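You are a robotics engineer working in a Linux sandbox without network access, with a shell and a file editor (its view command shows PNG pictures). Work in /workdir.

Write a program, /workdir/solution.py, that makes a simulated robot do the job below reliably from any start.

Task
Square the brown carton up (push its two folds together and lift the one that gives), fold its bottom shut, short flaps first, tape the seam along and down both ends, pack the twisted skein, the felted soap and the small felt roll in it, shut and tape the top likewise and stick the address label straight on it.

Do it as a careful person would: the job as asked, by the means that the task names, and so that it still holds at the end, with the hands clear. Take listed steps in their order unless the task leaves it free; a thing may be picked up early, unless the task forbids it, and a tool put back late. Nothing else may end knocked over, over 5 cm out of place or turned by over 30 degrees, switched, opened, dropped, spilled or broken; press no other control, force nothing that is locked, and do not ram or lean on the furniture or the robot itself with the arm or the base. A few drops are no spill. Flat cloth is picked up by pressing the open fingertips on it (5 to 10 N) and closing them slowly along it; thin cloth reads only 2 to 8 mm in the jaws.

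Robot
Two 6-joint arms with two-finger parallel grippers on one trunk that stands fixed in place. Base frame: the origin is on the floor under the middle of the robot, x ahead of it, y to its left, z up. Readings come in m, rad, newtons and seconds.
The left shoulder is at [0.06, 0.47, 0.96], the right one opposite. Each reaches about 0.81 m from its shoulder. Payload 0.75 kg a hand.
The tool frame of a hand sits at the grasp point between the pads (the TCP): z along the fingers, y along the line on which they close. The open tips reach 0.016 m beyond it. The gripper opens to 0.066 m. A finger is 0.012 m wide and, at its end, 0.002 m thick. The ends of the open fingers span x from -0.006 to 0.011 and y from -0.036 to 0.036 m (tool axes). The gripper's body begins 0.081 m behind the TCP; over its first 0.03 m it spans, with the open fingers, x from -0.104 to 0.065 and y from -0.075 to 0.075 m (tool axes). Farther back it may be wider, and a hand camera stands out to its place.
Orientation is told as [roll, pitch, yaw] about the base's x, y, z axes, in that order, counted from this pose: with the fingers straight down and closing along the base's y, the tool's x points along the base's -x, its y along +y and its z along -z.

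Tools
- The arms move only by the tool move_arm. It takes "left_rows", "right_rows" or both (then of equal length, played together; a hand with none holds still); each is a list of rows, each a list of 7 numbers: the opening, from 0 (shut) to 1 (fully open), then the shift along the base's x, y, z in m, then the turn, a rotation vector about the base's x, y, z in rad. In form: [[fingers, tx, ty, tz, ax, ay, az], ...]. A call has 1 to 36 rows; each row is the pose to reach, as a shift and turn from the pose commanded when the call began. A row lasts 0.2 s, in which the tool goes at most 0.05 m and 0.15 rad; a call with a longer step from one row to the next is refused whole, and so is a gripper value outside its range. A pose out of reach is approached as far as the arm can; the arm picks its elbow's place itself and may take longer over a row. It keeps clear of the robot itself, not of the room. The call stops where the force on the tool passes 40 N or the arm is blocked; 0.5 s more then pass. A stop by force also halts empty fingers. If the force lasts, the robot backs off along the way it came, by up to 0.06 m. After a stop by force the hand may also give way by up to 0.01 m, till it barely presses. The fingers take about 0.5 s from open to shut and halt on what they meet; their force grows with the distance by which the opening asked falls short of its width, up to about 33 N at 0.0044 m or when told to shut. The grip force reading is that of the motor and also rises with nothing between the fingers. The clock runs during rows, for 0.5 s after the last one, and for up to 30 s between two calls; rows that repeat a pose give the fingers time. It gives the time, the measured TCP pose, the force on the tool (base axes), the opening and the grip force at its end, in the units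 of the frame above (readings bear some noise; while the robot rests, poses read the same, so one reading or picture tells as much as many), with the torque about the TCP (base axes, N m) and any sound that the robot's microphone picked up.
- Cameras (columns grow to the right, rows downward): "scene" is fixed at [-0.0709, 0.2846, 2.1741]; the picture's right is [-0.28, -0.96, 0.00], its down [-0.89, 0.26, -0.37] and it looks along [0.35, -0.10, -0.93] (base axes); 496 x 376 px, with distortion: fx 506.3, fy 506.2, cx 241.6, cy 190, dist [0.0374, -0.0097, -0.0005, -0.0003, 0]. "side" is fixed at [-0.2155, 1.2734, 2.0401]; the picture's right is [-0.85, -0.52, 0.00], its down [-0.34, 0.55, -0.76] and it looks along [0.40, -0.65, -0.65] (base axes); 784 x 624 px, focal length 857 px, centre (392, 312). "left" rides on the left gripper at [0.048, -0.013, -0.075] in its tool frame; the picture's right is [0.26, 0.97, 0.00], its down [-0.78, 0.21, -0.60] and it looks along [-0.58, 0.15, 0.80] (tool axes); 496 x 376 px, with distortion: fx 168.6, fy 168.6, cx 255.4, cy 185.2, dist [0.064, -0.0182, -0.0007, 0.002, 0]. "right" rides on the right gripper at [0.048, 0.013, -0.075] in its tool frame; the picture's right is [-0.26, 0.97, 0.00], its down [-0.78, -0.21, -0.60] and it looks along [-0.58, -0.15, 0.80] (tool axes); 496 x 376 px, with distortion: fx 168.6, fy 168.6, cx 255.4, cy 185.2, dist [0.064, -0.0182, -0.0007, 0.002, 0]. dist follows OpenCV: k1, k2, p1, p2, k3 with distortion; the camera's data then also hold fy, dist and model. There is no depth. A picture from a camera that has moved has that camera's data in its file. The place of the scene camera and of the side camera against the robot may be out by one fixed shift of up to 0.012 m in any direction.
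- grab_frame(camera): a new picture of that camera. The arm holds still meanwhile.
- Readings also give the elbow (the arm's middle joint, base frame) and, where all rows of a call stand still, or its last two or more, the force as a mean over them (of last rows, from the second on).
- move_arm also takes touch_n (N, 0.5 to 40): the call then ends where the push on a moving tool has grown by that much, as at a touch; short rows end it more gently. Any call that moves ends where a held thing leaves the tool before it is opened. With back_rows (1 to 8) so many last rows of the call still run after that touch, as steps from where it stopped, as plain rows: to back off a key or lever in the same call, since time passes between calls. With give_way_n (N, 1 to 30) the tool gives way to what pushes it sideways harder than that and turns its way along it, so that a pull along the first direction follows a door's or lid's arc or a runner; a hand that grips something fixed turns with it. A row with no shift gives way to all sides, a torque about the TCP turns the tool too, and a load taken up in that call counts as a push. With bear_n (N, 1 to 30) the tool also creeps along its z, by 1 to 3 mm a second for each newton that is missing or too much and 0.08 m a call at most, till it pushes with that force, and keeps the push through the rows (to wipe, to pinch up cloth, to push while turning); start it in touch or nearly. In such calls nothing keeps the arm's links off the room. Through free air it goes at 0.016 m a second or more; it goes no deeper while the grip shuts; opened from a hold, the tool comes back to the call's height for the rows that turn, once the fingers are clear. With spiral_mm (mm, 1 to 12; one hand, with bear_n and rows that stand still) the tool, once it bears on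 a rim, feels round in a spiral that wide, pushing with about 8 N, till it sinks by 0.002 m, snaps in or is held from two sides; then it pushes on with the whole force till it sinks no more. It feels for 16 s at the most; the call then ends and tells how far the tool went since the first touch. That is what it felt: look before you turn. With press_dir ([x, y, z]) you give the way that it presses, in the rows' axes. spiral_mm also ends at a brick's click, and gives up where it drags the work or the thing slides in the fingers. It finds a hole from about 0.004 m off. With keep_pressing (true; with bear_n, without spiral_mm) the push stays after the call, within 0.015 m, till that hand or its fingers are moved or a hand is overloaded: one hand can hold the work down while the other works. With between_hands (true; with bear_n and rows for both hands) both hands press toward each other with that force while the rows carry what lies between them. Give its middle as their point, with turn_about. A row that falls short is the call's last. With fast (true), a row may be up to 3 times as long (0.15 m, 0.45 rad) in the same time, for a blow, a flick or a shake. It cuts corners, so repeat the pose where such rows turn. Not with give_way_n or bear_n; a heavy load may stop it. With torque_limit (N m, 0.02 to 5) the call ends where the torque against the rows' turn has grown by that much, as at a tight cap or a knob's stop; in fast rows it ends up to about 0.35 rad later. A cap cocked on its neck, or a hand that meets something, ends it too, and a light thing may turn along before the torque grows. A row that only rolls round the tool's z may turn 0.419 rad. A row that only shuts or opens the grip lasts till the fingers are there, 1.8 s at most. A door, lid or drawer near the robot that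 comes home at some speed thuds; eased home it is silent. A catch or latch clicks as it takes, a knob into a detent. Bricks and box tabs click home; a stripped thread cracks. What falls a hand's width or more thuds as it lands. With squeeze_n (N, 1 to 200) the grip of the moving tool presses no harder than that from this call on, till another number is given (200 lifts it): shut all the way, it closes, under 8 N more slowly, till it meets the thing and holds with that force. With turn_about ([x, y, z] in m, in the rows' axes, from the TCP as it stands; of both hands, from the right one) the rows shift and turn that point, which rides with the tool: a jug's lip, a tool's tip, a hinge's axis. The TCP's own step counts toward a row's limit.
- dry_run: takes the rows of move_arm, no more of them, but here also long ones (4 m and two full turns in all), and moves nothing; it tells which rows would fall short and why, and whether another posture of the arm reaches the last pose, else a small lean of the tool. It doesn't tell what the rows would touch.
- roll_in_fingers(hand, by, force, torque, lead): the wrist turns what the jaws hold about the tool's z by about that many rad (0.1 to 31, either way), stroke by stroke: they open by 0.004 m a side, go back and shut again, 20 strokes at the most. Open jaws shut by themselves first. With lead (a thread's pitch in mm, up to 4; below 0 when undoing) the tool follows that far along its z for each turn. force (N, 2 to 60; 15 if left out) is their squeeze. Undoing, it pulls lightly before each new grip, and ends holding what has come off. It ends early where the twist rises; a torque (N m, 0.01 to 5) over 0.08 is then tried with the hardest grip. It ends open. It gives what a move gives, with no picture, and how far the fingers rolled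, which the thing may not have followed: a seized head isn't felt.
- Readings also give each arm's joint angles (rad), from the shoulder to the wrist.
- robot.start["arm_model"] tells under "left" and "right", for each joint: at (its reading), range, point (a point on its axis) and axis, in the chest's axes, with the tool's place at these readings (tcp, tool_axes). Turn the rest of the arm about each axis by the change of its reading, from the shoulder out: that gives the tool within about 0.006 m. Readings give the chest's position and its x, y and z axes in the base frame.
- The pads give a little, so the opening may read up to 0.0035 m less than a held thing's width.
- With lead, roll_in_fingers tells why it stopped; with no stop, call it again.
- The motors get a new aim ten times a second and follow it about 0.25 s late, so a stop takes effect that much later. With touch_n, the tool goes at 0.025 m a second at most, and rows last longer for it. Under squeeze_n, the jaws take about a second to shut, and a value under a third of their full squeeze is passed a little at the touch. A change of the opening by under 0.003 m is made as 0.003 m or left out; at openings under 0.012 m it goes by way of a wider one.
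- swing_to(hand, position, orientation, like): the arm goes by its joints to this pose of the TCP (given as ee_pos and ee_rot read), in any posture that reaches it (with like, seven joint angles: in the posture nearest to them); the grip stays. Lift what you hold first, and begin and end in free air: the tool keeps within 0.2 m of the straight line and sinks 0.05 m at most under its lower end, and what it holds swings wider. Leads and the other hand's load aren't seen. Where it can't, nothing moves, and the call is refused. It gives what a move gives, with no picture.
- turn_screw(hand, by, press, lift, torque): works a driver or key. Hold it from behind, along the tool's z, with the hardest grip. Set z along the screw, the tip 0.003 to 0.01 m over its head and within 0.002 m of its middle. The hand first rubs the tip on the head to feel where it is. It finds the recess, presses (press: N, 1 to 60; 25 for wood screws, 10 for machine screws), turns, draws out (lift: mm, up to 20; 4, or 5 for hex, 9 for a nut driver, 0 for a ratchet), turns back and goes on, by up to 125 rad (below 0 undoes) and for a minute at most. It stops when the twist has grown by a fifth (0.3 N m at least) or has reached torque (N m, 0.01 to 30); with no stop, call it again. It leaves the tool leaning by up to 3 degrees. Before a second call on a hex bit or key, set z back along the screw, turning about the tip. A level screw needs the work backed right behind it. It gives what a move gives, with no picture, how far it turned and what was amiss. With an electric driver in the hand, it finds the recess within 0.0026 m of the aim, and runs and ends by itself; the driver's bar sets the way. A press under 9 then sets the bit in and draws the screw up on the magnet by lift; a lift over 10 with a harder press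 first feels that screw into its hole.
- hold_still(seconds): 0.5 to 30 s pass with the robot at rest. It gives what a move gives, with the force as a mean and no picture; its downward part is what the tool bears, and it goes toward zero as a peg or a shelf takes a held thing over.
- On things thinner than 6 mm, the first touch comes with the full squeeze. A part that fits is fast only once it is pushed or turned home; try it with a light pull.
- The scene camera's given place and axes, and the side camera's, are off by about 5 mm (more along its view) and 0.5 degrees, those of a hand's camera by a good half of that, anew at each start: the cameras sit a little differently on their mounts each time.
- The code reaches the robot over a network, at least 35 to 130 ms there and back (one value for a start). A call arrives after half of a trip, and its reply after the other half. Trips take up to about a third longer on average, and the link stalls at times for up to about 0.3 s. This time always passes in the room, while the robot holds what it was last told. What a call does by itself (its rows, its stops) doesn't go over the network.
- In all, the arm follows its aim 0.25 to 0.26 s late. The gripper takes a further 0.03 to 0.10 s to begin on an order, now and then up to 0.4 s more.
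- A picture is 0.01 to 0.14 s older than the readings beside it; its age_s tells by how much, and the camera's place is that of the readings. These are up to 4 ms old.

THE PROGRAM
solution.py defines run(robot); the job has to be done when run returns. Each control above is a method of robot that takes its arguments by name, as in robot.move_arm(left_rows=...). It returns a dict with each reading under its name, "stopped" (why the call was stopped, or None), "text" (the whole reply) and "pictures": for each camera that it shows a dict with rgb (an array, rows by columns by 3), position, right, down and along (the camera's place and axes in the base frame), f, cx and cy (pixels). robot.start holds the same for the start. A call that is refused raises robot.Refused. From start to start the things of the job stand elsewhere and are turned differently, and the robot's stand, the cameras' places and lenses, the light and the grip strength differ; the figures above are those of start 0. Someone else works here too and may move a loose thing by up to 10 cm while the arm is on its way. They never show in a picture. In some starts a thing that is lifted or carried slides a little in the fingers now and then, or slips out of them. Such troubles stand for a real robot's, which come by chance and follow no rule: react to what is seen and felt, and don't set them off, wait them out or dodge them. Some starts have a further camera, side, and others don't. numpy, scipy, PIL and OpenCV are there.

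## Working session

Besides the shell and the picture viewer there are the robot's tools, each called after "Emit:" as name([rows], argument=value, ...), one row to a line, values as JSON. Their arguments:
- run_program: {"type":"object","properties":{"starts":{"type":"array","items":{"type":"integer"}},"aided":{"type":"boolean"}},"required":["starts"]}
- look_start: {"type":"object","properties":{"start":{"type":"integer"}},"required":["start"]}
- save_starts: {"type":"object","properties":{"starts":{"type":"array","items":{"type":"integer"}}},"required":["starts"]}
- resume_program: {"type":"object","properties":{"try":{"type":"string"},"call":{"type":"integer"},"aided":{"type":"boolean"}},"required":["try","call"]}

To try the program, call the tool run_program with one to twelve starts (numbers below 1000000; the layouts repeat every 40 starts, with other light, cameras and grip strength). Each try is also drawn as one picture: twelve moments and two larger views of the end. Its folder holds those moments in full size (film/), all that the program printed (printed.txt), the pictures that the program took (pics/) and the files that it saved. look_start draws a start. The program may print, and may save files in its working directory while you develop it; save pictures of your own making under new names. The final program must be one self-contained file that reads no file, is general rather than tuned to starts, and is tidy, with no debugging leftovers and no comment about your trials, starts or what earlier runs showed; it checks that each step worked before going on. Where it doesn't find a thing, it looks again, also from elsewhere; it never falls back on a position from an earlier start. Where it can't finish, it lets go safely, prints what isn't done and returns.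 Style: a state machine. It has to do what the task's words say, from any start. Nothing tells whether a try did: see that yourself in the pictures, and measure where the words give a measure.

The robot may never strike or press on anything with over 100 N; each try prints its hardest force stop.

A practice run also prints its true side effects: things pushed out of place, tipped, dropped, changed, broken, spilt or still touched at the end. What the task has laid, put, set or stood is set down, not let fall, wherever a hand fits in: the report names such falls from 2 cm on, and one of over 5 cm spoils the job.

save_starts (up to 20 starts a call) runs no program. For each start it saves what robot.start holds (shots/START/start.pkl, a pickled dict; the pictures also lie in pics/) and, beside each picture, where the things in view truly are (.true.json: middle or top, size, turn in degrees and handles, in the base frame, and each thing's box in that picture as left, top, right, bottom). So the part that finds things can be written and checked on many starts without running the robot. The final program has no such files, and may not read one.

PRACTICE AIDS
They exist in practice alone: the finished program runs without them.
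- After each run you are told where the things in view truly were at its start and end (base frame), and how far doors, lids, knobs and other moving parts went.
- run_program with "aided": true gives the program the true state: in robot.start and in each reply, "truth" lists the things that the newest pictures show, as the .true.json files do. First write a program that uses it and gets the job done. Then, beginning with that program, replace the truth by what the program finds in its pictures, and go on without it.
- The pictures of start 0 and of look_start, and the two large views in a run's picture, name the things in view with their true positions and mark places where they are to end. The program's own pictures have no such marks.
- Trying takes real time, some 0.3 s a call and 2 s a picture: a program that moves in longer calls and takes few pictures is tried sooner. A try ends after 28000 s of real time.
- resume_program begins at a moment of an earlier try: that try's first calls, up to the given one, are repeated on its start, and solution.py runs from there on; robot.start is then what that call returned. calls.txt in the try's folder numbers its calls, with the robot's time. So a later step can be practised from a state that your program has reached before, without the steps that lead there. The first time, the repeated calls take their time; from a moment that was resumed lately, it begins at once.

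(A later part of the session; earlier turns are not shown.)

Emit:
run_program(starts=[25,30,32,34,35,36], aided=true)

```text
start 25: the program ran to its end; ended at 894 s after 524 calls; force stops 0; side effects: none; picture: runs/132_start25/film.png
truly, at the start (base frame, m): brown carton middle [0.493, 0.162, 0.742], turned -87.0 degrees; twisted skein middle [0.418, 0.396, 0.758], turned 108.0 degrees; brown carton inside top [0.448, 0.16, 0.813], turned -87.0 degrees; felted soap middle [0.56, 0.343, 0.756], turned -75.0 degrees; small felt roll middle [0.558, 0.475, 0.759], turned 123.0 degrees; address label middle [0.494, -0.376, 0.815], turned -97.0 degrees; brown carton back bottom flap middle [0.413, 0.018, 0.751], turned to 0.0 degrees (shut 90.0, open 0.0); brown carton left bottom flap middle [0.409, 0.193, 0.748], turned to 0.0 degrees (shut 90.0, open 0.0); brown carton left wall middle [0.491, 0.197, 0.748], turned to 2.0 degrees (shut 90.0, open 0.0); brown carton front bottom flap middle [0.406, 0.157, 0.742], turned to 0.0 degrees (shut 90.0, open 0.0); leaflet middle [0.726, 0.363, 0.887], turned -90.0 degrees; brown carton back wall middle [0.499, 0.022, 0.751], turned to 178.0 degrees (shut 90.0, open 0.0); brown carton left top flap middle [0.573, 0.201, 0.748], turned to 0.0 degrees (shut 90.0, open 0.0); brown carton front top flap middle [0.579, 0.166, 0.742], turned to 0.0 degrees (shut 90.0, open 0.0); brown carton back top flap middle [0.586, 0.026, 0.751], turned to 0.0 degrees (shut 90.0, open 0.0); teal tape gun middle [0.568, -0.183, 0.769], turned 17.0 degrees
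truly, at the end (base frame, m): brown carton middle [0.387, -0.064, 0.792], turned 152.0 degrees; twisted skein middle [0.373, -0.029, 0.766], turned 149.0 degrees; brown carton inside top [0.421, 0.0, 0.748], turned 152.0 degrees; felted soap middle [0.411, 0.04, 0.762], turned -29.0 degrees; small felt roll middle [0.387, 0.007, 0.788], turned 152.0 degrees; address label middle [0.405, -0.017, 0.845], turned -118.0 degrees; brown carton right top flap middle [0.356, 0.036, 0.839], turned to 90.0 degrees (shut 90.0, open 0.0); brown carton front top flap middle [0.404, -0.032, 0.843], turned to 90.3 degrees (shut 90.0, open 0.0); brown carton back top flap middle [0.432, 0.035, 0.843], turned to 90.3 degrees (shut 90.0, open 0.0); brown carton left top flap middle [0.48, -0.034, 0.839], turned to 90.0 degrees (shut 90.0, open 0.0); brown carton right wall middle [0.323, 0.051, 0.792], turned to 87.2 degrees (shut 90.0, open 0.0); brown carton back wall middle [0.449, 0.066, 0.792], turned to 92.8 degrees (shut 90.0, open 0.0); brown carton left wall middle [0.512, -0.049, 0.792], turned to 87.2 degrees (shut 90.0, open 0.0); brown carton front bottom flap middle [0.404, -0.032, 0.742], turned to 90.0 degrees (shut 90.0, open 0.0); brown carton back bottom flap middle [0.432, 0.035, 0.742], turned to 90.0 degrees (shut 90.0, open 0.0); brown carton left bottom flap middle [0.48, -0.034, 0.745], turned to 89.7 degrees (shut 90.0, open 0.0)
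truly, parts that move: brown carton back bottom flap turns from 90 (shut) to 0 (open) degrees: 0 at the start, -1.5 to 90.3 on the way, 90 at the end; brown carton left bottom flap turns from 90 (shut) to 0 (open) degrees: 0 at the start, -2 to 105 on the way, 89.7 at the end; brown carton left wall turns from 90 (shut) to 0 (open) degrees: 2 at the start, 2 to 135 on the way, 87.2 at the end; brown carton front bottom flap turns from 90 (shut) to 0 (open) degrees: 0 at the start, -4.6 to 90.5 on the way, 90 at the end; brown carton back wall turns from 90 (shut) to 0 (open) degrees: 178 at the start, 45 to 178 on the way, 92.8 at the end; brown carton left top flap turns from 90 (shut) to 0 (open) degrees: 0 at the start, -1.9 to 160.4 on the way, 90 at the end; brown carton front top flap turns from 90 (shut) to 0 (open) degrees: 0 at the start, -35.4 to 90.4 on the way, 90.3 at the end; brown carton back top flap turns from 90 (shut) to 0 (open) degrees: 0 at the start, -34.6 to 90.3 on the way, 90.3 at the end
  FIT 78 bot 0.424 0.042 -49 sh-10 q0.73 -8,14,-0@-3/-0 -14,26,-0@9/1 -9,15,-0@12/1 -2,1,-0@0/0
survey@0 make_room@31 slide@31 inspect_lying@37 make_room@41 square@41 inspect_lying@60 stand_up@64 short@78 crease_far@97 near@111 right@134 left@140 take_gun@147 right_gun@155 tape@159 put_gun@196 check_tape@201 tip_over@209 set_upright@227 spread@241 pick@253 stow@264 pick@276 stow@287 pick@300 stow@313 pick@325 gather@331 short@343 crease_far@368 near@382 right@405 left@411 take_gun@418 right_gun@426 tape@429 put_gun@466 check_tape@471 take_label@482 stick_label@492 press_label@511 -> done

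start 30: the program ran to its end; ended at 939 s after 536 calls; force stops 0; side effects: none; picture: runs/132_start30/film.png
truly, at the start (base frame, m): brown carton middle [0.416, 0.094, 0.742], turned -80.0 degrees; twisted skein middle [0.403, 0.4, 0.758], turned 98.0 degrees; brown carton inside top [0.372, 0.086, 0.813], turned -80.0 degrees; felted soap middle [0.512, 0.278, 0.756], turned -65.0 degrees; small felt roll middle [0.521, 0.459, 0.759], turned 50.0 degrees; address label middle [0.472, -0.412, 0.815], turned -104.0 degrees; brown carton back bottom flap middle [0.355, -0.059, 0.751], turned to 0.0 degrees (shut 90.0, open 0.0); brown carton left wall middle [0.409, 0.129, 0.748], turned to 2.0 degrees (shut 90.0, open 0.0); brown carton left top flap middle [0.49, 0.143, 0.748], turned to 0.0 degrees (shut 90.0, open 0.0); brown carton right bottom flap middle [0.365, -0.093, 0.744], turned to -0.0 degrees (shut 90.0, open 0.0); leaflet middle [0.681, 0.33, 0.887], turned -90.0 degrees; brown carton front bottom flap middle [0.331, 0.079, 0.742], turned to 0.0 degrees (shut 90.0, open 0.0); brown carton left bottom flap middle [0.328, 0.114, 0.748], turned to 0.0 degrees (shut 90.0, open 0.0); brown carton back wall middle [0.44, -0.044, 0.751], turned to 178.0 degrees (shut 90.0, open 0.0); brown carton front top flap middle [0.5, 0.109, 0.742], turned to 0.0 degrees (shut 90.0, open 0.0); brown carton right wall middle [0.447, -0.078, 0.744], turned to 2.0 degrees (shut 90.0, open 0.0)
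truly, at the end (base frame, m): brown carton middle [0.359, -0.049, 0.792], turned 157.0 degrees; twisted skein middle [0.346, -0.013, 0.766], turned 159.0 degrees; brown carton inside top [0.387, 0.017, 0.748], turned 157.0 degrees; felted soap middle [0.377, 0.055, 0.762], turned -25.0 degrees; small felt roll middle [0.349, 0.025, 0.789], turned 159.0 degrees; address label middle [0.366, -0.002, 0.845], turned -113.0 degrees; brown carton front top flap middle [0.373, -0.016, 0.843], turned to 90.3 degrees (shut 90.0, open 0.0); brown carton right top flap middle [0.319, 0.048, 0.839], turned to 90.0 degrees (shut 90.0, open 0.0); brown carton back top flap middle [0.396, 0.053, 0.843], turned to 90.3 degrees (shut 90.0, open 0.0); brown carton left top flap middle [0.449, -0.011, 0.839], turned to 90.4 degrees (shut 90.0, open 0.0); brown carton back wall middle [0.41, 0.085, 0.792], turned to 92.8 degrees (shut 90.0, open 0.0); brown carton right wall middle [0.286, 0.06, 0.792], turned to 87.2 degrees (shut 90.0, open 0.0); brown carton left wall middle [0.482, -0.024, 0.792], turned to 87.2 degrees (shut 90.0, open 0.0); brown carton right bottom flap middle [0.319, 0.048, 0.745], turned to 89.7 degrees (shut 90.0, open 0.0); brown carton front bottom flap middle [0.373, -0.016, 0.742], turned to 90.0 degrees (shut 90.0, open 0.0); brown carton back bottom flap middle [0.396, 0.053, 0.742], turned to 90.0 degrees (shut 90.0, open 0.0)
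truly, parts that move: brown carton back bottom flap turns from 90 (shut) to 0 (open) degrees: 0 at the start, 0 to 90.4 on the way, 90 at the end; brown carton left wall turns from 90 (shut) to 0 (open) degrees: 2 at the start, 2 to 135 on the way, 87.2 at the end; brown carton left top flap turns from 90 (shut) to 0 (open) degrees: 0 at the start, -1.8 to 160.8 on the way, 90.4 at the end; brown carton right bottom flap turns from 90 (shut) to 0 (open) degrees: -0 at the start, -0 to 164.2 on the way, 89.7 at the end; brown carton front bottom flap turns from 90 (shut) to 0 (open) degrees: 0 at the start, -4.3 to 90.7 on the way, 90 at the end; brown carton left bottom flap turns from 90 (shut) to 0 (open) degrees: 0 at the start, -2.1 to 104.2 on the way, 89.7 at the end; brown carton back wall turns from 90 (shut) to 0 (open) degrees: 178 at the start, 45 to 178 on the way, 92.8 at the end; brown carton front top flap turns from 90 (shut) to 0 (open) degrees: 0 at the start, -36.9 to 90.4 on the way, 90.3 at the end
survey@0 make_room@31 slide@31 inspect_lying@37 make_room@41 square@41 inspect_lying@60 stand_up@64 short@78 crease_far@97 near@110 right@133 left@139 take_gun@146 right_gun@154 tape@159 put_gun@196 check_tape@201 tip_over@209 set_upright@231 spread@245 pick@257 stow@267 pick@279 stow@292 pick@305 stow@315 pick@326 gather@332 short@344 crease_far@369 near@383 right@406 left@412 take_gun@419 right_gun@430 tape@436 put_gun@475 check_tape@480 take_label@491 stick_label@502 press_label@523 -> done

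start 32: the program ran to its end; ended at 933 s after 553 calls; force stops 0; side effects: none; picture: runs/132_start32/film.png
truly, at the start (base frame, m): brown carton middle [0.465, 0.11, 0.742], turned -90.0 degrees; twisted skein middle [0.351, 0.413, 0.758], turned 79.0 degrees; brown carton inside top [0.42, 0.11, 0.813], turned -90.0 degrees; felted soap middle [0.461, 0.316, 0.756], turned -11.0 degrees; small felt roll middle [0.465, 0.459, 0.759], turned -75.0 degrees; address label middle [0.495, -0.41, 0.815], turned -90.0 degrees; brown carton back bottom flap middle [0.379, -0.03, 0.751], turned to 0.0 degrees (shut 90.0, open 0.0); brown carton left bottom flap middle [0.383, 0.145, 0.748], turned to 0.0 degrees (shut 90.0, open 0.0); brown carton right bottom flap middle [0.383, -0.065, 0.744], turned to -0.0 degrees (shut 90.0, open 0.0); brown carton front bottom flap middle [0.379, 0.11, 0.742], turned to 0.0 degrees (shut 90.0, open 0.0); brown carton left wall middle [0.465, 0.145, 0.748], turned to 2.0 degrees (shut 90.0, open 0.0); brown carton back wall middle [0.465, -0.03, 0.751], turned to 178.0 degrees (shut 90.0, open 0.0); brown carton right wall middle [0.465, -0.065, 0.744], turned to 2.0 degrees (shut 90.0, open 0.0); leaflet middle [0.684, 0.32, 0.887], turned -90.0 degrees; brown carton left top flap middle [0.547, 0.145, 0.748], turned to 0.0 degrees (shut 90.0, open 0.0); brown carton back top flap middle [0.551, -0.03, 0.751], turned to 0.0 degrees (shut 90.0, open 0.0)
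truly, at the end (base frame, m): brown carton middle [0.366, -0.048, 0.792], turned 158.0 degrees; twisted skein middle [0.35, -0.016, 0.766], turned 156.0 degrees; brown carton inside top [0.393, 0.018, 0.748], turned 158.0 degrees; felted soap middle [0.388, 0.057, 0.762], turned -23.0 degrees; small felt roll middle [0.367, 0.019, 0.782], turned -23.0 degrees; address label middle [0.374, -0.008, 0.845], turned -112.0 degrees; brown carton front top flap middle [0.38, -0.015, 0.843], turned to 90.3 degrees (shut 90.0, open 0.0); brown carton back top flap middle [0.405, 0.053, 0.843], turned to 90.3 degrees (shut 90.0, open 0.0); brown carton right top flap middle [0.327, 0.046, 0.839], turned to 90.0 degrees (shut 90.0, open 0.0); brown carton left top flap middle [0.458, -0.008, 0.839], turned to 90.0 degrees (shut 90.0, open 0.0); brown carton back wall middle [0.418, 0.086, 0.792], turned to 91.0 degrees (shut 90.0, open 0.0); brown carton right wall middle [0.293, 0.059, 0.792], turned to 89.0 degrees (shut 90.0, open 0.0); brown carton left wall middle [0.491, -0.021, 0.792], turned to 89.0 degrees (shut 90.0, open 0.0); brown carton right bottom flap middle [0.327, 0.046, 0.745], turned to 89.7 degrees (shut 90.0, open 0.0); teal tape gun middle [0.489, -0.25, 0.769], turned 5.0 degrees; brown carton front bottom flap middle [0.38, -0.015, 0.742], turned to 90.0 degrees (shut 90.0, open 0.0)
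truly, parts that move: brown carton back bottom flap turns from 90 (shut) to 0 (open) degrees: 0 at the start, -1.4 to 90.3 on the way, 90 at the end; brown carton left bottom flap turns from 90 (shut) to 0 (open) degrees: 0 at the start, -2.1 to 104.8 on the way, 89.7 at the end; brown carton right bottom flap turns from 90 (shut) to 0 (open) degrees: -0 at the start, -0.8 to 154.8 on the way, 89.7 at the end; brown carton front bottom flap turns from 90 (shut) to 0 (open) degrees: 0 at the start, -4.6 to 90.4 on the way, 90 at the end; brown carton left wall turns from 90 (shut) to 0 (open) degrees: 2 at the start, 2 to 135 on the way, 89 at the end; brown carton back wall turns from 90 (shut) to 0 (open) degrees: 178 at the start, 45 to 178 on the way, 91 at the end; brown carton right wall turns from 90 (shut) to 0 (open) degrees: 2 at the start, 2 to 135 on the way, 89 at the end; brown carton left top flap turns from 90 (shut) to 0 (open) degrees: 0 at the start, -3.3 to 156.3 on the way, 90 at the end
  REACH travel:528 right short 0.011 to [ 0.3  -0.42  1.02] q [ 0.26 -0.54  2.23 -0.07  1.2   0.28]
survey@0 make_room@32 slide@32 inspect_lying@38 make_room@42 clear@42 make_room@62 square@62 inspect_lying@81 stand_up@85 short@99 crease_far@118 near@130 right@153 left@159 take_gun@166 right_gun@174 tape@179 put_gun@218 check_tape@223 tip_over@231 set_upright@253 spread@267 pick@279 stow@289 pick@301 stow@314 pick@327 stow@337 pick@348 gather@354 short@366 crease_far@391 near@403 right@426 left@432 take_gun@439 right_gun@447 tape@453 put_gun@492 check_tape@497 take_label@508 stick_label@520 press_label@540 -> done

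start 34: the program ran to its end; ended at 958 s after 548 calls; force stops 0; side effects: none; picture: runs/132_start34/film.png
truly, at the start (base frame, m): brown carton middle [0.46, 0.18, 0.742], turned -92.0 degrees; twisted skein middle [0.441, 0.476, 0.758], turned -12.0 degrees; brown carton inside top [0.416, 0.181, 0.813], turned -92.0 degrees; felted soap middle [0.5, 0.35, 0.756], turned -96.0 degrees; small felt roll middle [0.578, 0.442, 0.759], turned -83.0 degrees; address label middle [0.545, -0.41, 0.815], turned -90.0 degrees; brown carton back bottom flap middle [0.37, 0.042, 0.751], turned to 0.0 degrees (shut 90.0, open 0.0); brown carton back wall middle [0.457, 0.04, 0.751], turned to 178.0 degrees (shut 90.0, open 0.0); brown carton front bottom flap middle [0.374, 0.182, 0.742], turned to 0.0 degrees (shut 90.0, open 0.0); brown carton left bottom flap middle [0.379, 0.217, 0.748], turned to 0.0 degrees (shut 90.0, open 0.0); brown carton left wall middle [0.461, 0.215, 0.748], turned to 2.0 degrees (shut 90.0, open 0.0); brown carton back top flap middle [0.543, 0.038, 0.751], turned to 0.0 degrees (shut 90.0, open 0.0); brown carton left top flap middle [0.544, 0.213, 0.748], turned to 0.0 degrees (shut 90.0, open 0.0); brown carton front top flap middle [0.547, 0.177, 0.742], turned to 0.0 degrees (shut 90.0, open 0.0); teal tape gun middle [0.539, -0.244, 0.769], turned 6.0 degrees; leaflet middle [0.734, 0.32, 0.887], turned -90.0 degrees
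truly, at the end (base frame, m): brown carton middle [0.386, -0.07, 0.792], turned 151.0 degrees; twisted skein middle [0.375, -0.036, 0.766], turned -26.0 degrees; brown carton inside top [0.42, -0.007, 0.748], turned 151.0 degrees; felted soap middle [0.415, 0.032, 0.762], turned -31.0 degrees; small felt roll middle [0.385, 0.002, 0.787], turned -27.0 degrees; address label middle [0.406, -0.025, 0.845], turned -119.0 degrees; brown carton front top flap middle [0.403, -0.039, 0.843], turned to 90.3 degrees (shut 90.0, open 0.0); brown carton right top flap middle [0.356, 0.029, 0.839], turned to 90.0 degrees (shut 90.0, open 0.0); brown carton back top flap middle [0.433, 0.027, 0.843], turned to 90.3 degrees (shut 90.0, open 0.0); brown carton left top flap middle [0.48, -0.041, 0.839], turned to 90.6 degrees (shut 90.0, open 0.0); brown carton right wall middle [0.324, 0.045, 0.792], turned to 87.7 degrees (shut 90.0, open 0.0); brown carton back wall middle [0.45, 0.058, 0.792], turned to 92.3 degrees (shut 90.0, open 0.0); brown carton left wall middle [0.512, -0.057, 0.792], turned to 87.7 degrees (shut 90.0, open 0.0); brown carton front bottom flap middle [0.403, -0.039, 0.742], turned to 90.0 degrees (shut 90.0, open 0.0); brown carton back bottom flap middle [0.433, 0.027, 0.742], turned to 90.0 degrees (shut 90.0, open 0.0); teal tape gun middle [0.538, -0.249, 0.769], turned 6.0 degrees
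truly, parts that move: brown carton back bottom flap turns from 90 (shut) to 0 (open) degrees: 0 at the start, 0 to 90.4 on the way, 90 at the end; brown carton back wall turns from 90 (shut) to 0 (open) degrees: 178 at the start, 45 to 178 on the way, 92.3 at the end; brown carton front bottom flap turns from 90 (shut) to 0 (open) degrees: 0 at the start, -4.2 to 90.5 on the way, 90 at the end; brown carton left bottom flap turns from 90 (shut) to 0 (open) degrees: 0 at the start, -1.8 to 104.8 on the way, 89.7 at the end; brown carton left wall turns from 90 (shut) to 0 (open) degrees: 2 at the start, 2 to 135 on the way, 87.7 at the end; brown carton back top flap turns from 90 (shut) to 0 (open) degrees: 0 at the start, -35.5 to 90.4 on the way, 90.3 at the end; brown carton left top flap turns from 90 (shut) to 0 (open) degrees: 0 at the start, -2.9 to 162.4 on the way, 90.6 at the end; brown carton front top flap turns from 90 (shut) to 0 (open) degrees: 0 at the start, -35.3 to 90.4 on the way, 90.3 at the end
  FIT 147 bot 0.409 -0.014 -28 sh-1 q0.69 1,3,1@87/90 2,4,-0@54/90 2,5,1@87/90 2,4,3@93/90
survey@0 make_room@31 slide@31 inspect_lying@37 make_room@41 square@41 inspect_lying@60 stand_up@64 short@78 crease_far@97 near@111 right@134 left@140 take_gun@151 right_gun@159 tape@164 put_gun@203 check_tape@208 tip_over@216 set_upright@234 spread@248 pick@260 stow@273 pick@285 stow@296 pick@309 stow@319 pick@330 gather@336 short@348 crease_far@373 near@386 right@409 left@415 take_gun@422 right_gun@430 tape@435 put_gun@472 check_tape@477 take_label@488 take_label@501 stick_label@515 press_label@535 -> done

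start 35: the program ran to its end; ended at 940 s after 534 calls; force stops 0; side effects: none; picture: runs/132_start35/film.png
truly, at the start (base frame, m): brown carton middle [0.415, 0.16, 0.742], turned -90.0 degrees; twisted skein middle [0.315, 0.43, 0.758], turned -86.0 degrees; brown carton inside top [0.37, 0.16, 0.813], turned -90.0 degrees; felted soap middle [0.4, 0.4, 0.756], turned -96.0 degrees; small felt roll middle [0.514, 0.35, 0.759], turned 106.0 degrees; address label middle [0.445, -0.36, 0.815], turned -90.0 degrees; brown carton back bottom flap middle [0.329, 0.02, 0.751], turned to 0.0 degrees (shut 90.0, open 0.0); brown carton back wall middle [0.415, 0.02, 0.751], turned to 178.0 degrees (shut 90.0, open 0.0); brown carton back top flap middle [0.501, 0.02, 0.751], turned to 0.0 degrees (shut 90.0, open 0.0); brown carton front bottom flap middle [0.329, 0.16, 0.742], turned to 0.0 degrees (shut 90.0, open 0.0); teal tape gun middle [0.439, -0.194, 0.769], turned 6.0 degrees; brown carton left bottom flap middle [0.333, 0.195, 0.748], turned to 0.0 degrees (shut 90.0, open 0.0); brown carton left wall middle [0.415, 0.195, 0.748], turned to 2.0 degrees (shut 90.0, open 0.0); leaflet middle [0.634, 0.37, 0.887], turned -90.0 degrees; brown carton front top flap middle [0.501, 0.16, 0.742], turned to 0.0 degrees (shut 90.0, open 0.0); brown carton left top flap middle [0.497, 0.195, 0.748], turned to 0.0 degrees (shut 90.0, open 0.0)
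truly, at the end (base frame, m): brown carton middle [0.362, -0.045, 0.792], turned 155.0 degrees; twisted skein middle [0.346, -0.009, 0.766], turned -23.0 degrees; brown carton inside top [0.392, 0.02, 0.748], turned 155.0 degrees; felted soap middle [0.383, 0.058, 0.762], turned -26.0 degrees; small felt roll middle [0.355, 0.027, 0.788], turned 157.0 degrees; address label middle [0.376, 0.001, 0.845], turned -115.0 degrees; brown carton front top flap middle [0.377, -0.013, 0.843], turned to 90.3 degrees (shut 90.0, open 0.0); brown carton right top flap middle [0.325, 0.052, 0.839], turned to 90.0 degrees (shut 90.0, open 0.0); brown carton back top flap middle [0.401, 0.055, 0.843], turned to 90.3 degrees (shut 90.0, open 0.0); brown carton left top flap middle [0.453, -0.01, 0.839], turned to 90.9 degrees (shut 90.0, open 0.0); brown carton back wall middle [0.416, 0.088, 0.792], turned to 92.7 degrees (shut 90.0, open 0.0); brown carton right wall middle [0.292, 0.066, 0.792], turned to 87.3 degrees (shut 90.0, open 0.0); teal tape gun middle [0.439, -0.201, 0.769], turned 5.0 degrees; brown carton left wall middle [0.486, -0.023, 0.792], turned to 87.3 degrees (shut 90.0, open 0.0); brown carton front bottom flap middle [0.376, -0.013, 0.742], turned to 90.0 degrees (shut 90.0, open 0.0); brown carton back bottom flap middle [0.401, 0.055, 0.742], turned to 90.0 degrees (shut 90.0, open 0.0)
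truly, parts that move: brown carton back bottom flap turns from 90 (shut) to 0 (open) degrees: 0 at the start, 0 to 90.4 on the way, 90 at the end; brown carton back wall turns from 90 (shut) to 0 (open) degrees: 178 at the start, 45 to 178 on the way, 92.7 at the end; brown carton back top flap turns from 90 (shut) to 0 (open) degrees: 0 at the start, -36 to 90.4 on the way, 90.3 at the end; brown carton front bottom flap turns from 90 (shut) to 0 (open) degrees: 0 at the start, -4.8 to 90.7 on the way, 90 at the end; brown carton left bottom flap turns from 90 (shut) to 0 (open) degrees: 0 at the start, -2.1 to 104.2 on the way, 89.7 at the end; brown carton left wall turns from 90 (shut) to 0 (open) degrees: 2 at the start, 2 to 135 on the way, 87.3 at the end; brown carton front top flap turns from 90 (shut) to 0 (open) degrees: 0 at the start, -37 to 90.4 on the way, 90.3 at the end; brown carton left top flap turns from 90 (shut) to 0 (open) degrees: 0 at the start, -2.8 to 160.5 on the way, 90.9 at the end
  FIT 138 bot 0.358 0.015 -24 sh-1 q0.72 -1,-0,-0@95/93 -2,1,-0@4/0 -1,1,-0@101/102 1,-0,1@91/91
survey@0 make_room@32 slide@32 inspect_lying@36 make_room@40 square@40 inspect_lying@59 stand_up@63 short@77 crease_far@96 near@109 right@132 left@141 take_gun@148 right_gun@156 tape@161 put_gun@198 check_tape@203 tip_over@211 set_upright@233 spread@247 pick@259 stow@269 pick@281 stow@291 pick@304 stow@314 pick@325 gather@331 short@343 crease_far@368 near@382 right@405 left@411 take_gun@418 right_gun@426 tape@432 put_gun@470 check_tape@475 take_label@487 stick_label@501 press_label@521 -> done

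start 36: the program ran to its end; ended at 1302 s after 770 calls; force stops 1, the hardest at 43 N; side effects: none; picture: runs/132_start36/film.png
truly, at the start (base frame, m): brown carton middle [0.419, 0.108, 0.742], turned -90.0 degrees; twisted skein middle [0.37, 0.472, 0.758], turned -126.0 degrees; brown carton inside top [0.374, 0.109, 0.813], turned -90.0 degrees; felted soap middle [0.417, 0.279, 0.756], turned 95.0 degrees; small felt roll middle [0.512, 0.407, 0.759], turned -46.0 degrees; address label middle [0.485, -0.424, 0.815], turned -94.0 degrees; brown carton back bottom flap middle [0.332, -0.031, 0.751], turned to 0.0 degrees (shut 90.0, open 0.0); brown carton back wall middle [0.418, -0.032, 0.751], turned to 178.0 degrees (shut 90.0, open 0.0); brown carton back top flap middle [0.504, -0.032, 0.751], turned to 0.0 degrees (shut 90.0, open 0.0); brown carton front bottom flap middle [0.333, 0.109, 0.742], turned to 0.0 degrees (shut 90.0, open 0.0); brown carton left bottom flap middle [0.337, 0.144, 0.748], turned to 0.0 degrees (shut 90.0, open 0.0); brown carton left wall middle [0.419, 0.143, 0.748], turned to 2.0 degrees (shut 90.0, open 0.0); brown carton front top flap middle [0.505, 0.108, 0.742], turned to 0.0 degrees (shut 90.0, open 0.0); brown carton left top flap middle [0.502, 0.143, 0.748], turned to 0.0 degrees (shut 90.0, open 0.0); teal tape gun middle [0.463, -0.277, 0.769], turned 0.0 degrees; leaflet middle [0.657, 0.323, 0.887], turned -88.0 degrees
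truly, at the end (base frame, m): brown carton middle [0.363, -0.055, 0.792], turned 155.0 degrees; twisted skein middle [0.348, -0.02, 0.766], turned -22.0 degrees; brown carton inside top [0.393, 0.01, 0.748], turned 155.0 degrees; felted soap middle [0.383, 0.048, 0.762], turned 154.0 degrees; small felt roll middle [0.354, 0.018, 0.789], turned -22.0 degrees; address label middle [0.377, -0.021, 0.846], turned -115.0 degrees; brown carton front top flap middle [0.378, -0.022, 0.843], turned to 90.3 degrees (shut 90.0, open 0.0); brown carton right top flap middle [0.326, 0.043, 0.839], turned to 90.0 degrees (shut 90.0, open 0.0); brown carton back top flap middle [0.402, 0.046, 0.843], turned to 90.3 degrees (shut 90.0, open 0.0); brown carton left top flap middle [0.454, -0.02, 0.839], turned to 90.5 degrees (shut 90.0, open 0.0); brown carton back wall middle [0.417, 0.078, 0.792], turned to 92.8 degrees (shut 90.0, open 0.0); brown carton right wall middle [0.293, 0.057, 0.792], turned to 87.2 degrees (shut 90.0, open 0.0); brown carton left wall middle [0.487, -0.033, 0.792], turned to 87.2 degrees (shut 90.0, open 0.0); teal tape gun middle [0.463, -0.282, 0.769], turned 2.0 degrees; brown carton front bottom flap middle [0.378, -0.022, 0.742], turned to 90.0 degrees (shut 90.0, open 0.0); brown carton back bottom flap middle [0.402, 0.046, 0.742], turned to 90.0 degrees (shut 90.0, open 0.0)
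truly, parts that move: brown carton back bottom flap turns from 90 (shut) to 0 (open) degrees: 0 at the start, -3.3 to 90.6 on the way, 90 at the end; brown carton back wall turns from 90 (shut) to 0 (open) degrees: 178 at the start, 45 to 178 on the way, 92.8 at the end; brown carton back top flap turns from 90 (shut) to 0 (open) degrees: 0 at the start, -35 to 90.4 on the way, 90.3 at the end; brown carton front bottom flap turns from 90 (shut) to 0 (open) degrees: 0 at the start, -8 to 90.7 on the way, 90 at the end; brown carton left bottom flap turns from 90 (shut) to 0 (open) degrees: 0 at the start, -1.9 to 116.3 on the way, 89.7 at the end; brown carton left wall turns from 90 (shut) to 0 (open) degrees: 2 at the start, 2 to 135 on the way, 87.2 at the end; brown carton front top flap turns from 90 (shut) to 0 (open) degrees: 0 at the start, -37.2 to 90.4 on the way, 90.3 at the end; brown carton left top flap turns from 90 (shut) to 0 (open) degrees: 0 at the start, -2.4 to 162 on the way, 90.5 at the end
  FIT 147 bot 0.372 0.018 -27 sh-1 q0.79 1,4,-0@90/92 4,8,-0@5/4 6,12,-0@22/104 2,9,1@-3/-1
fold_near: the near flap has not gone down
  STOP 186 in row 17 (left hand): the force on the tool passed its limit at 43 N (the reading
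fold_left: stopped in row 17 (left hand): the force on the tool passed its limit at 43 N (the readings are from after the stop) (hand on the other arm); the commanded pose is now the measured one
  FIT 205 bot 0.351 -0.035 -10 sh-6 q0.63 14,0,-24@85/92 21,5,-11@90/25 13,11,5@86/116 6,8,-8@13/52
  REACH roll_tape:1844 right short 0.022 to [ 0.54  -0.054  1.058] q [ 0.48  0.81  0.58  0.85  1.36 -0.99]
  REACH roll_tape:1844 right short 0.015 to [ 0.534 -0.051  1.057] q [ 0.49  0.81  0.58  0.87  1.38 -0.95]
  tape [ 0.07  0.02  0.    0.12  0.19  0.05  0.11 -0.02 -0.04 -0.02  0.03]
survey@0 make_room@31 slide@31 inspect_lying@37 make_room@41 clear@41 make_room@53 square@53 inspect_lying@74 stand_up@78 short@92 crease_far@111 near@124 recover@147 inspect@153 near@157 right@178 left@184 recover@186 inspect@194 left@198 take_gun@209 right_gun@217 tape@225 right_gun@245 tape@250 put_gun@271 check_tape@276 shove@284 shove@298 spread@312 short@324 crease_far@333 near@346 right@369 left@375 take_gun@382 right_gun@390 tape@395 put_gun@432 check_tape@437 tip_over@445 set_upright@467 spread@481 pick@493 stow@503 pick@515 stow@528 pick@541 stow@553 pick@565 gather@571 short@583 crease_far@608 near@621 right@644 left@650 take_gun@657 right_gun@665 tape@671 put_gun@708 check_tape@713 take_label@724 stick_label@737 press_label@757 -> done
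```

```bash
cd /workdir; cat dev/lg.sh dev/ov.py | head -40; dev/lg.sh 132_start36 111 225 170 | grep -v "travel:\|settle:" | head -90
```

```text
#!/bin/bash
# lg.sh run from to : log between calls
awk -v a=$2 -v b=$3 '/^== /{n=$3} n>=a && n<b' /workdir/runs/$1/log.txt | sed 's/  */ /g; s/\[ /[/g; s/ \]/]/g' | cut -c1-${4:-170}
"""ov.py dumps: overlay of fitted carton on the views"""
exec(open('/workdir/dev/faces.py').read().split('if __name__')[0])
def overlay(views, c, numbers, raw=False):
    ims = []
    for v in views:
        pts, tg, panels = c.shape(numbers); px = v.project(pts); seen = v.sees(pts, panels)
        lo, hi = np.clip(px.min(0) - 15, 0, None), np.minimum(px.max(0) + 15, v.rgb.shape[1::-1]); mid = (lo + hi) / 2; size = max(hi - lo); k = 440 / size
        M = np.array([[k, 0, 220 - k * mid[0]], [0, k, 220 - k * mid[1]]]); im = cv2.warpAffine(v.rgb, M, (440, 440), flags=cv2.INTER_CUBIC)
        if not raw:
            for p in px[seen]: cv2.circle(im, tuple(int(round(x)) for x in M @ (*p, 1)), 1, (0, 255, 255), -1)
        ims.append(im[::-1, ::-1] if v.camera != "scene" else im)
    return np.hstack(ims)
if __name__ == "__main__":
    rows = []
    for f in sys.argv[1:]:
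        a, b = f.split('/'); f = f"/workdir/runs/{a.replace('_', '_start')}/fit{b}.pkl"
        views, T, more = load(f); c = Carton(more[0], 0, 0, 0); rows.append(overlay(views, c, more[-1]))
    Image.fromarray(np.vstack(rows)).save('/workdir/tmp/a.png')
== crease_far 111
 choose right [12.0] [0.9 0.4 1.1 -0.1 1.5 0.7] 0.35
 [113 191s crease_far:1686] r [0.405 -0.084 0.959] e[2 -2 1] r0 F[0 0 3] w0.066
 [114 193s crease_far:1687] r [0.403 -0.073 0.885] e[1 2 5] r0 F[1 2 6] w0.066
 [115 195s crease_far:1688] r [0.402 -0.073 0.882] e[0 4 2] r0 F[6 8 1] w0.0272
 STOP 116 in row 2 (right hand): the held thing left the tool; the commanded pose is now the
 [117 198s jaws:398] r [0.402 -0.074 0.881] e[0 3 1] r0 F[2 2 3] w0.0143
 [118 200s jaws:398] r [0.402 -0.075 0.881] e[0 3 1] r0 F[-2 -2 1] w0.066
 [119 202s crease_far:1691] r [0.405 -0.083 1.01] e[1 4 -8] r1 F[0 0 -3] w0.066
 [120 205s leave_flap:1674] l [0.362 0.162 1.011] e[1 -2 4] r1 F[5 -5 0] w0.0292
 fit 124 bottom up 0.361 0.026 -80 sh1 q0.87 3,2,-0@93/92 2,4,-0@2/1 2,3,-0@63/61 3,2,-0@2/1 1s
 FIT 124 bot 0.361 0.026 -80 sh1 q0.87 3,2,-0@93/92 2,4,-0@2/1 2,3,-0@63/61 3,2,-0@2/1
== fold_near 124
 choose right [-0.035, 20.0, 0.0, -0.035, 20.0, 0.0] [1. 0.3 1.2 0.3 1.4 -0.8] 0.29
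 fit 128 bottom up 0.362 0.025 -79 sh-0 q0.86 4,2,-0@94/92 3,2,-0@2/1 3,3,-0@64/61 3,3,-0@-0/1 0s
 FIT 128 bot 0.362 0.025 -79 sh-0 q0.86 4,2,-0@94/92 3,2,-0@2/1 3,3,-0@64/61 3,3,-0@-0/1
 [129 215s pinch:1543] r [0.298 -0.017 0.947] e[1 0 0] r0 F[1 1 3] w0.066
 [130 217s jaws:398] r [0.297 -0.017 0.946] e[0 1 -1] r0 F[-1 0 1] w0.0024
 [131 218s hold:1607] r [0.292 -0.018 0.946] e[0 0 -1] r1 F[4 6 3] w0.0024
 [132 221s set_down:1573] r [0.349 -0.062 0.952] e[0 1 -3] r1 F[-5 -6 -4] w0.0024
 [133 222s set_down:1574] r [0.364 -0.066 0.945] e[-2 1 -2] r1 F[-6 -6 2] w0.0024
 [134 223s hold:1611] r [0.365 -0.065 0.945] e[-1 2 -2] r1 F[-8 -5 3] w0.0024
 fit 138 bottom up 0.371 0.012 -24 sh-2 q0.81 3,3,-1@93/92 3,3,-3@4/1 3,1,-1@65/60 3,1,-0@-2/-3 0s
 fit 138 bottom up 0.362 0.024 -77 sh-3 q0.45 ? ? ? ? 0s
 FIT 138 bot 0.371 0.012 -24 sh-2 q0.81 3,3,-1@93/92 3,3,-3@4/1 3,1,-1@65/60 3,1,-0@-2/-3
 tips [26. -73. 30.]
 [140 230s fold_near:1704] l [0.281 0.137 0.956] e[0 0 1] r0 F[-3 5 1] w0.066
 [141 234s fold_near:1705] l [0.344 0.089 0.901] e[2 2 0] r0 F[-2 6 4] w0.0292
 [142 236s jaws:398] r [0.367 -0.067 0.943] e[1 0 -3] r1 F[-3 -3 0] w0.0656
 [143 237s let_go:1556] r [0.375 -0.073 0.999] e[0 2 -5] r1 F[-4 -4 -3] w0.0656
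 fit 147 bottom up 0.370 0.011 -24 sh-3 q0.78 2,1,-0@92/92 2,1,-0@2/4 1,-1,-0@87/104 1,1,1@2/-1 1s
 fit 147 bottom up 0.372 0.018 -27 sh-1 q0.79 1,4,-0@90/92 4,8,-0@5/4 6,12,-0@22/104 2,9,1@-3/-1 2s
 fit 147 bottom up 0.371 0.014 -26 sh-2 q0.78 2,2,-0@93/92 3,4,-0@5/4 4,6,-0@88/104 2,4,1@-2/-1 2s
 FIT 147 bot 0.372 0.018 -27 sh-1 q0.79 1,4,-0@90/92 4,8,-0@5/4 6,12,-0@22/104 2,9,1@-3/-1
 tips [-57. 50. -13.]
 TROUBLE the near flap has not gone down
== recover 147
 [148 246s jaws:398] r [0.327 -0.157 1.102] e[0 0 -1] r0 F[5 5 2] w0.0656
 [149 248s let_go:1556] r [0.322 -0.171 1.16] e[0 1 1] r0 F[-2 0 -4] w0.0656
 [150 249s free_hands:1222] r [0.301 -0.195 1.16] e[0 1 2] r0 F[4 4 4] w0.0656
 [151 250s jaws:398] l [0.344 0.088 0.902] e[2 1 1] r1 F[-1 4 1] w0.066
 [152 252s let_go:1556] l [0.325 0.096 0.952] e[1 -1 -2] r0 F[1 -1 -4] w0.066
 [153 254s free_hands:1222] l [0.302 0.125 1.073] e[-1 -1 -1] r0 F[0 -2 -4] w0.066
== inspect 153
 fit 157 bottom up 0.370 0.017 -22 sh-3 q0.84 4,3,-0@94/92 3,3,-0@1/1 2,1,-0@75/62 3,2,-0@1/-1 1s
 FIT 157 bot 0.370 0.017 -22 sh-3 q0.84 4,3,-0@94/92 3,3,-0@1/1 2,1,-0@75/62 3,2,-0@1/-1
== fold_near 157
 choose right [-0.035, 0.0, 0.0, -0.035, 0.0, 0.0] [0.9 0.7 0.6 -0. 1.9 -1.8] 0.93
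 fit 161 bottom up 0.370 0.017 -22 sh-3 q0.87 4,3,-0@95/92 2,2,-0@2/1 2,0,-0@66/62 3,1,-0@-1/-1 0s
 FIT 161 bot 0.370 0.017 -22 sh-3 q0.87 4,3,-0@95/92 2,2,-0@2/1 2,0,-0@66/62 3,1,-0@-1/-1
 [162 265s pinch:1543] r [0.371 -0.059 0.94] e[-1 2 -6] r1 F[7 11 1] w0.0656
 [163 266s jaws:398] r [0.371 -0.059 0.94] e[-1 2 -6] r1 F[3 5 0] w0.0024
 [164 268s hold:1607] r [0.37 -0.063 0.94] e[-1 2 -6] r1 F[6 9 1] w0.0024
 [165 269s hold:1611] r [0.37 -0.063 0.94] e[-1 1 -6] r1 F[6 9 3] w0.0024
 fit 169 bottom up 0.370 0.015 -22 sh-3 q0.79 4,3,-1@93/92 3,2,-3@4/1 3,1,-1@69/62 3,2,-0@-6/-4 0s
 fit 169 bottom up 0.370 0.015 -22 sh-3 q0.79 4,3,-1@93/92 3,2,-3@4/1 3,1,-1@69/62 3,2,-0@-6/-4 1s
 fit 169 bottom up 0.370 0.017 -22 sh-2 q0.78 4,4,-1@94/92 3,3,-3@4/1 3,2,-1@69/62 4,3,-0@-6/-4 1s
 FIT 169 bot 0.370 0.015 -22 sh-3 q0.79 4,3,-1@93/92 3,2,-3@4/1 3,1,-1@69/62 3,2,-0@-6/-4
 tips [29. -73. 26.]
 [171 278s fold_near:1704] l [0.273 0.137 0.953] e[-1 0 -1] r0 F[-3 5 -1] w0.066
 [172 283s fold_near:1705] l [0.339 0.089 0.901] e[2 1 0] r0 F[-2 7 4] w0.0289
 [173 284s jaws:398] r [0.371 -0.065 0.94] e[0 0 -6] r1 F[1 1 -3] w0.066
 [174 285s let_go:1556] r [0.37 -0.067 1.001] e[1 0 -4] r0 F[0 0 -2] w0.066
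 fit 178 bottom up 0.371 0.014 -21 sh-3 q0.78 3,3,-0@90/92 2,3,-0@1/2 2,0,-0@13/105 3,2,-0@1/-1 1s
 fit 178 bottom up 0.370 0.012 -21 sh-3 q0.80 2,1,-0@92/92 2,1,-0@1/2 1,-1,-0@89/105 2,0,-0@2/-1 2s
 fit 178 bottom up 0.371 0.017 -24 sh-1 q0.78 2,2,-0@93/92 4,5,-0@4/2 4,7,-0@89/105 2,5,-0@-2/-1 2s
 FIT 178 bot 0.370 0.012 -21 sh-3 q0.80 2,1,-0@92/92 2,1,-0@1/2 1,-1,-0@89/105 2,0,-0@2/-1
 tips [-57. 60. -14.]
== fold_right 178
 choose right [0.0, 35.0, -90.0] [1. -0.1 2.1 0.2 0.6 -2.] 0.33
 [180 297s fold_right:1727] r [0.281 -0.096 0.949] e[-1 0 1] r0 F[-3 -4 1] w0.066
 [181 300s fold_right:1728] r [0.309 -0.024 0.892] e[-2 -1 -4] r0 F[1 1 14] w0.066 l [0.337 0.086 0.901] e[0 -2 0] r0 F[-2 2 4] w0.0289
 fit 184 bottom up 0.369 0.009 -25 sh2 q0.67 5,-0,-0@97/93 6,7,-0@1/-1 10,12,-0@90/104 8,5,1@91/91 0s
 fit 184 bottom up 0.369 0.001 -22 sh-2 q0.74 7,-3,-0@94/93 8,-1,-0@1/-1 8,-1,-0@89/104 7,-1,1@91/91 1s
 fit 184 bottom up 0.369 0.001 -22 sh-2 q0.73 8,-2,-0@95/93 7,-1,-0@1/-1 8,-1,-0@89/104 7,-1,1@91/91 1s
 FIT 184 bot 0.369 0.001 -22 sh-2 q0.74 7,-3,-0@94/93 8,-1,-0@1/-1 8,-1,-0@89/104 7,-1,1@91/91
 tips [-61. 66. -13.] [-47. -46. -22.]
== fold_left 184
 [185 305s fold_left:1752] l [0.34 0.095 0.949] e[0 0 -2] r0 F[0 -2 -4] w0.066
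 TEXT time_s: 308.6 | left_ee_pos: [0.3013, 0.0274, 0.9618] | left_ee_rot: [-0.017, -0.648, -0.374] | left_force: [-1.9, 3.7, 1.7] | left_wrist_torque: [0.04, -0.12, -0.0
 STOP 186 in row 17 (left hand): the force on the tool passed its limit at 43 N (the reading
 TROUBLE stopped in row 17 (left hand): the force on the tool passed its limit at 43 N (the readings are from after the stop) (hand on the other arm); the commanded pose 
 [186 309s fold_left:1753] l [0.312 0.027 0.946] e[0 0 0] r0 F[-2 4 2] w0.0554
 ^ raised in fold_left:1753
== recover 186
 [187 310s jaws:398] r [0.309 -0.028 0.892] e[0 0 1] r0 F[-2 -4 1] w0.066
 [188 312s let_go:1556] r [0.302 -0.043 0.952] e[1 4 6] r1 F[0 1 -4] w0.066
 [189 314s free_hands:1222] r [0.284 -0.078 1.071] e[1 3 5] r1 F[1 0 -4] w0.066
 [191 316s jaws:398] l [0.314 0.027 0.947] e[1 0 1] r0 F[0 1 2] w0.0656
 [192 318s let_go:1556] l [0.292 0.031 1.002] e[-1 -3 2] r1 F[1 -1 -4] w0.0656
```

```bash
cd /workdir; python3 dev/ov.py 132_36/147
```

```text
(no output)
```

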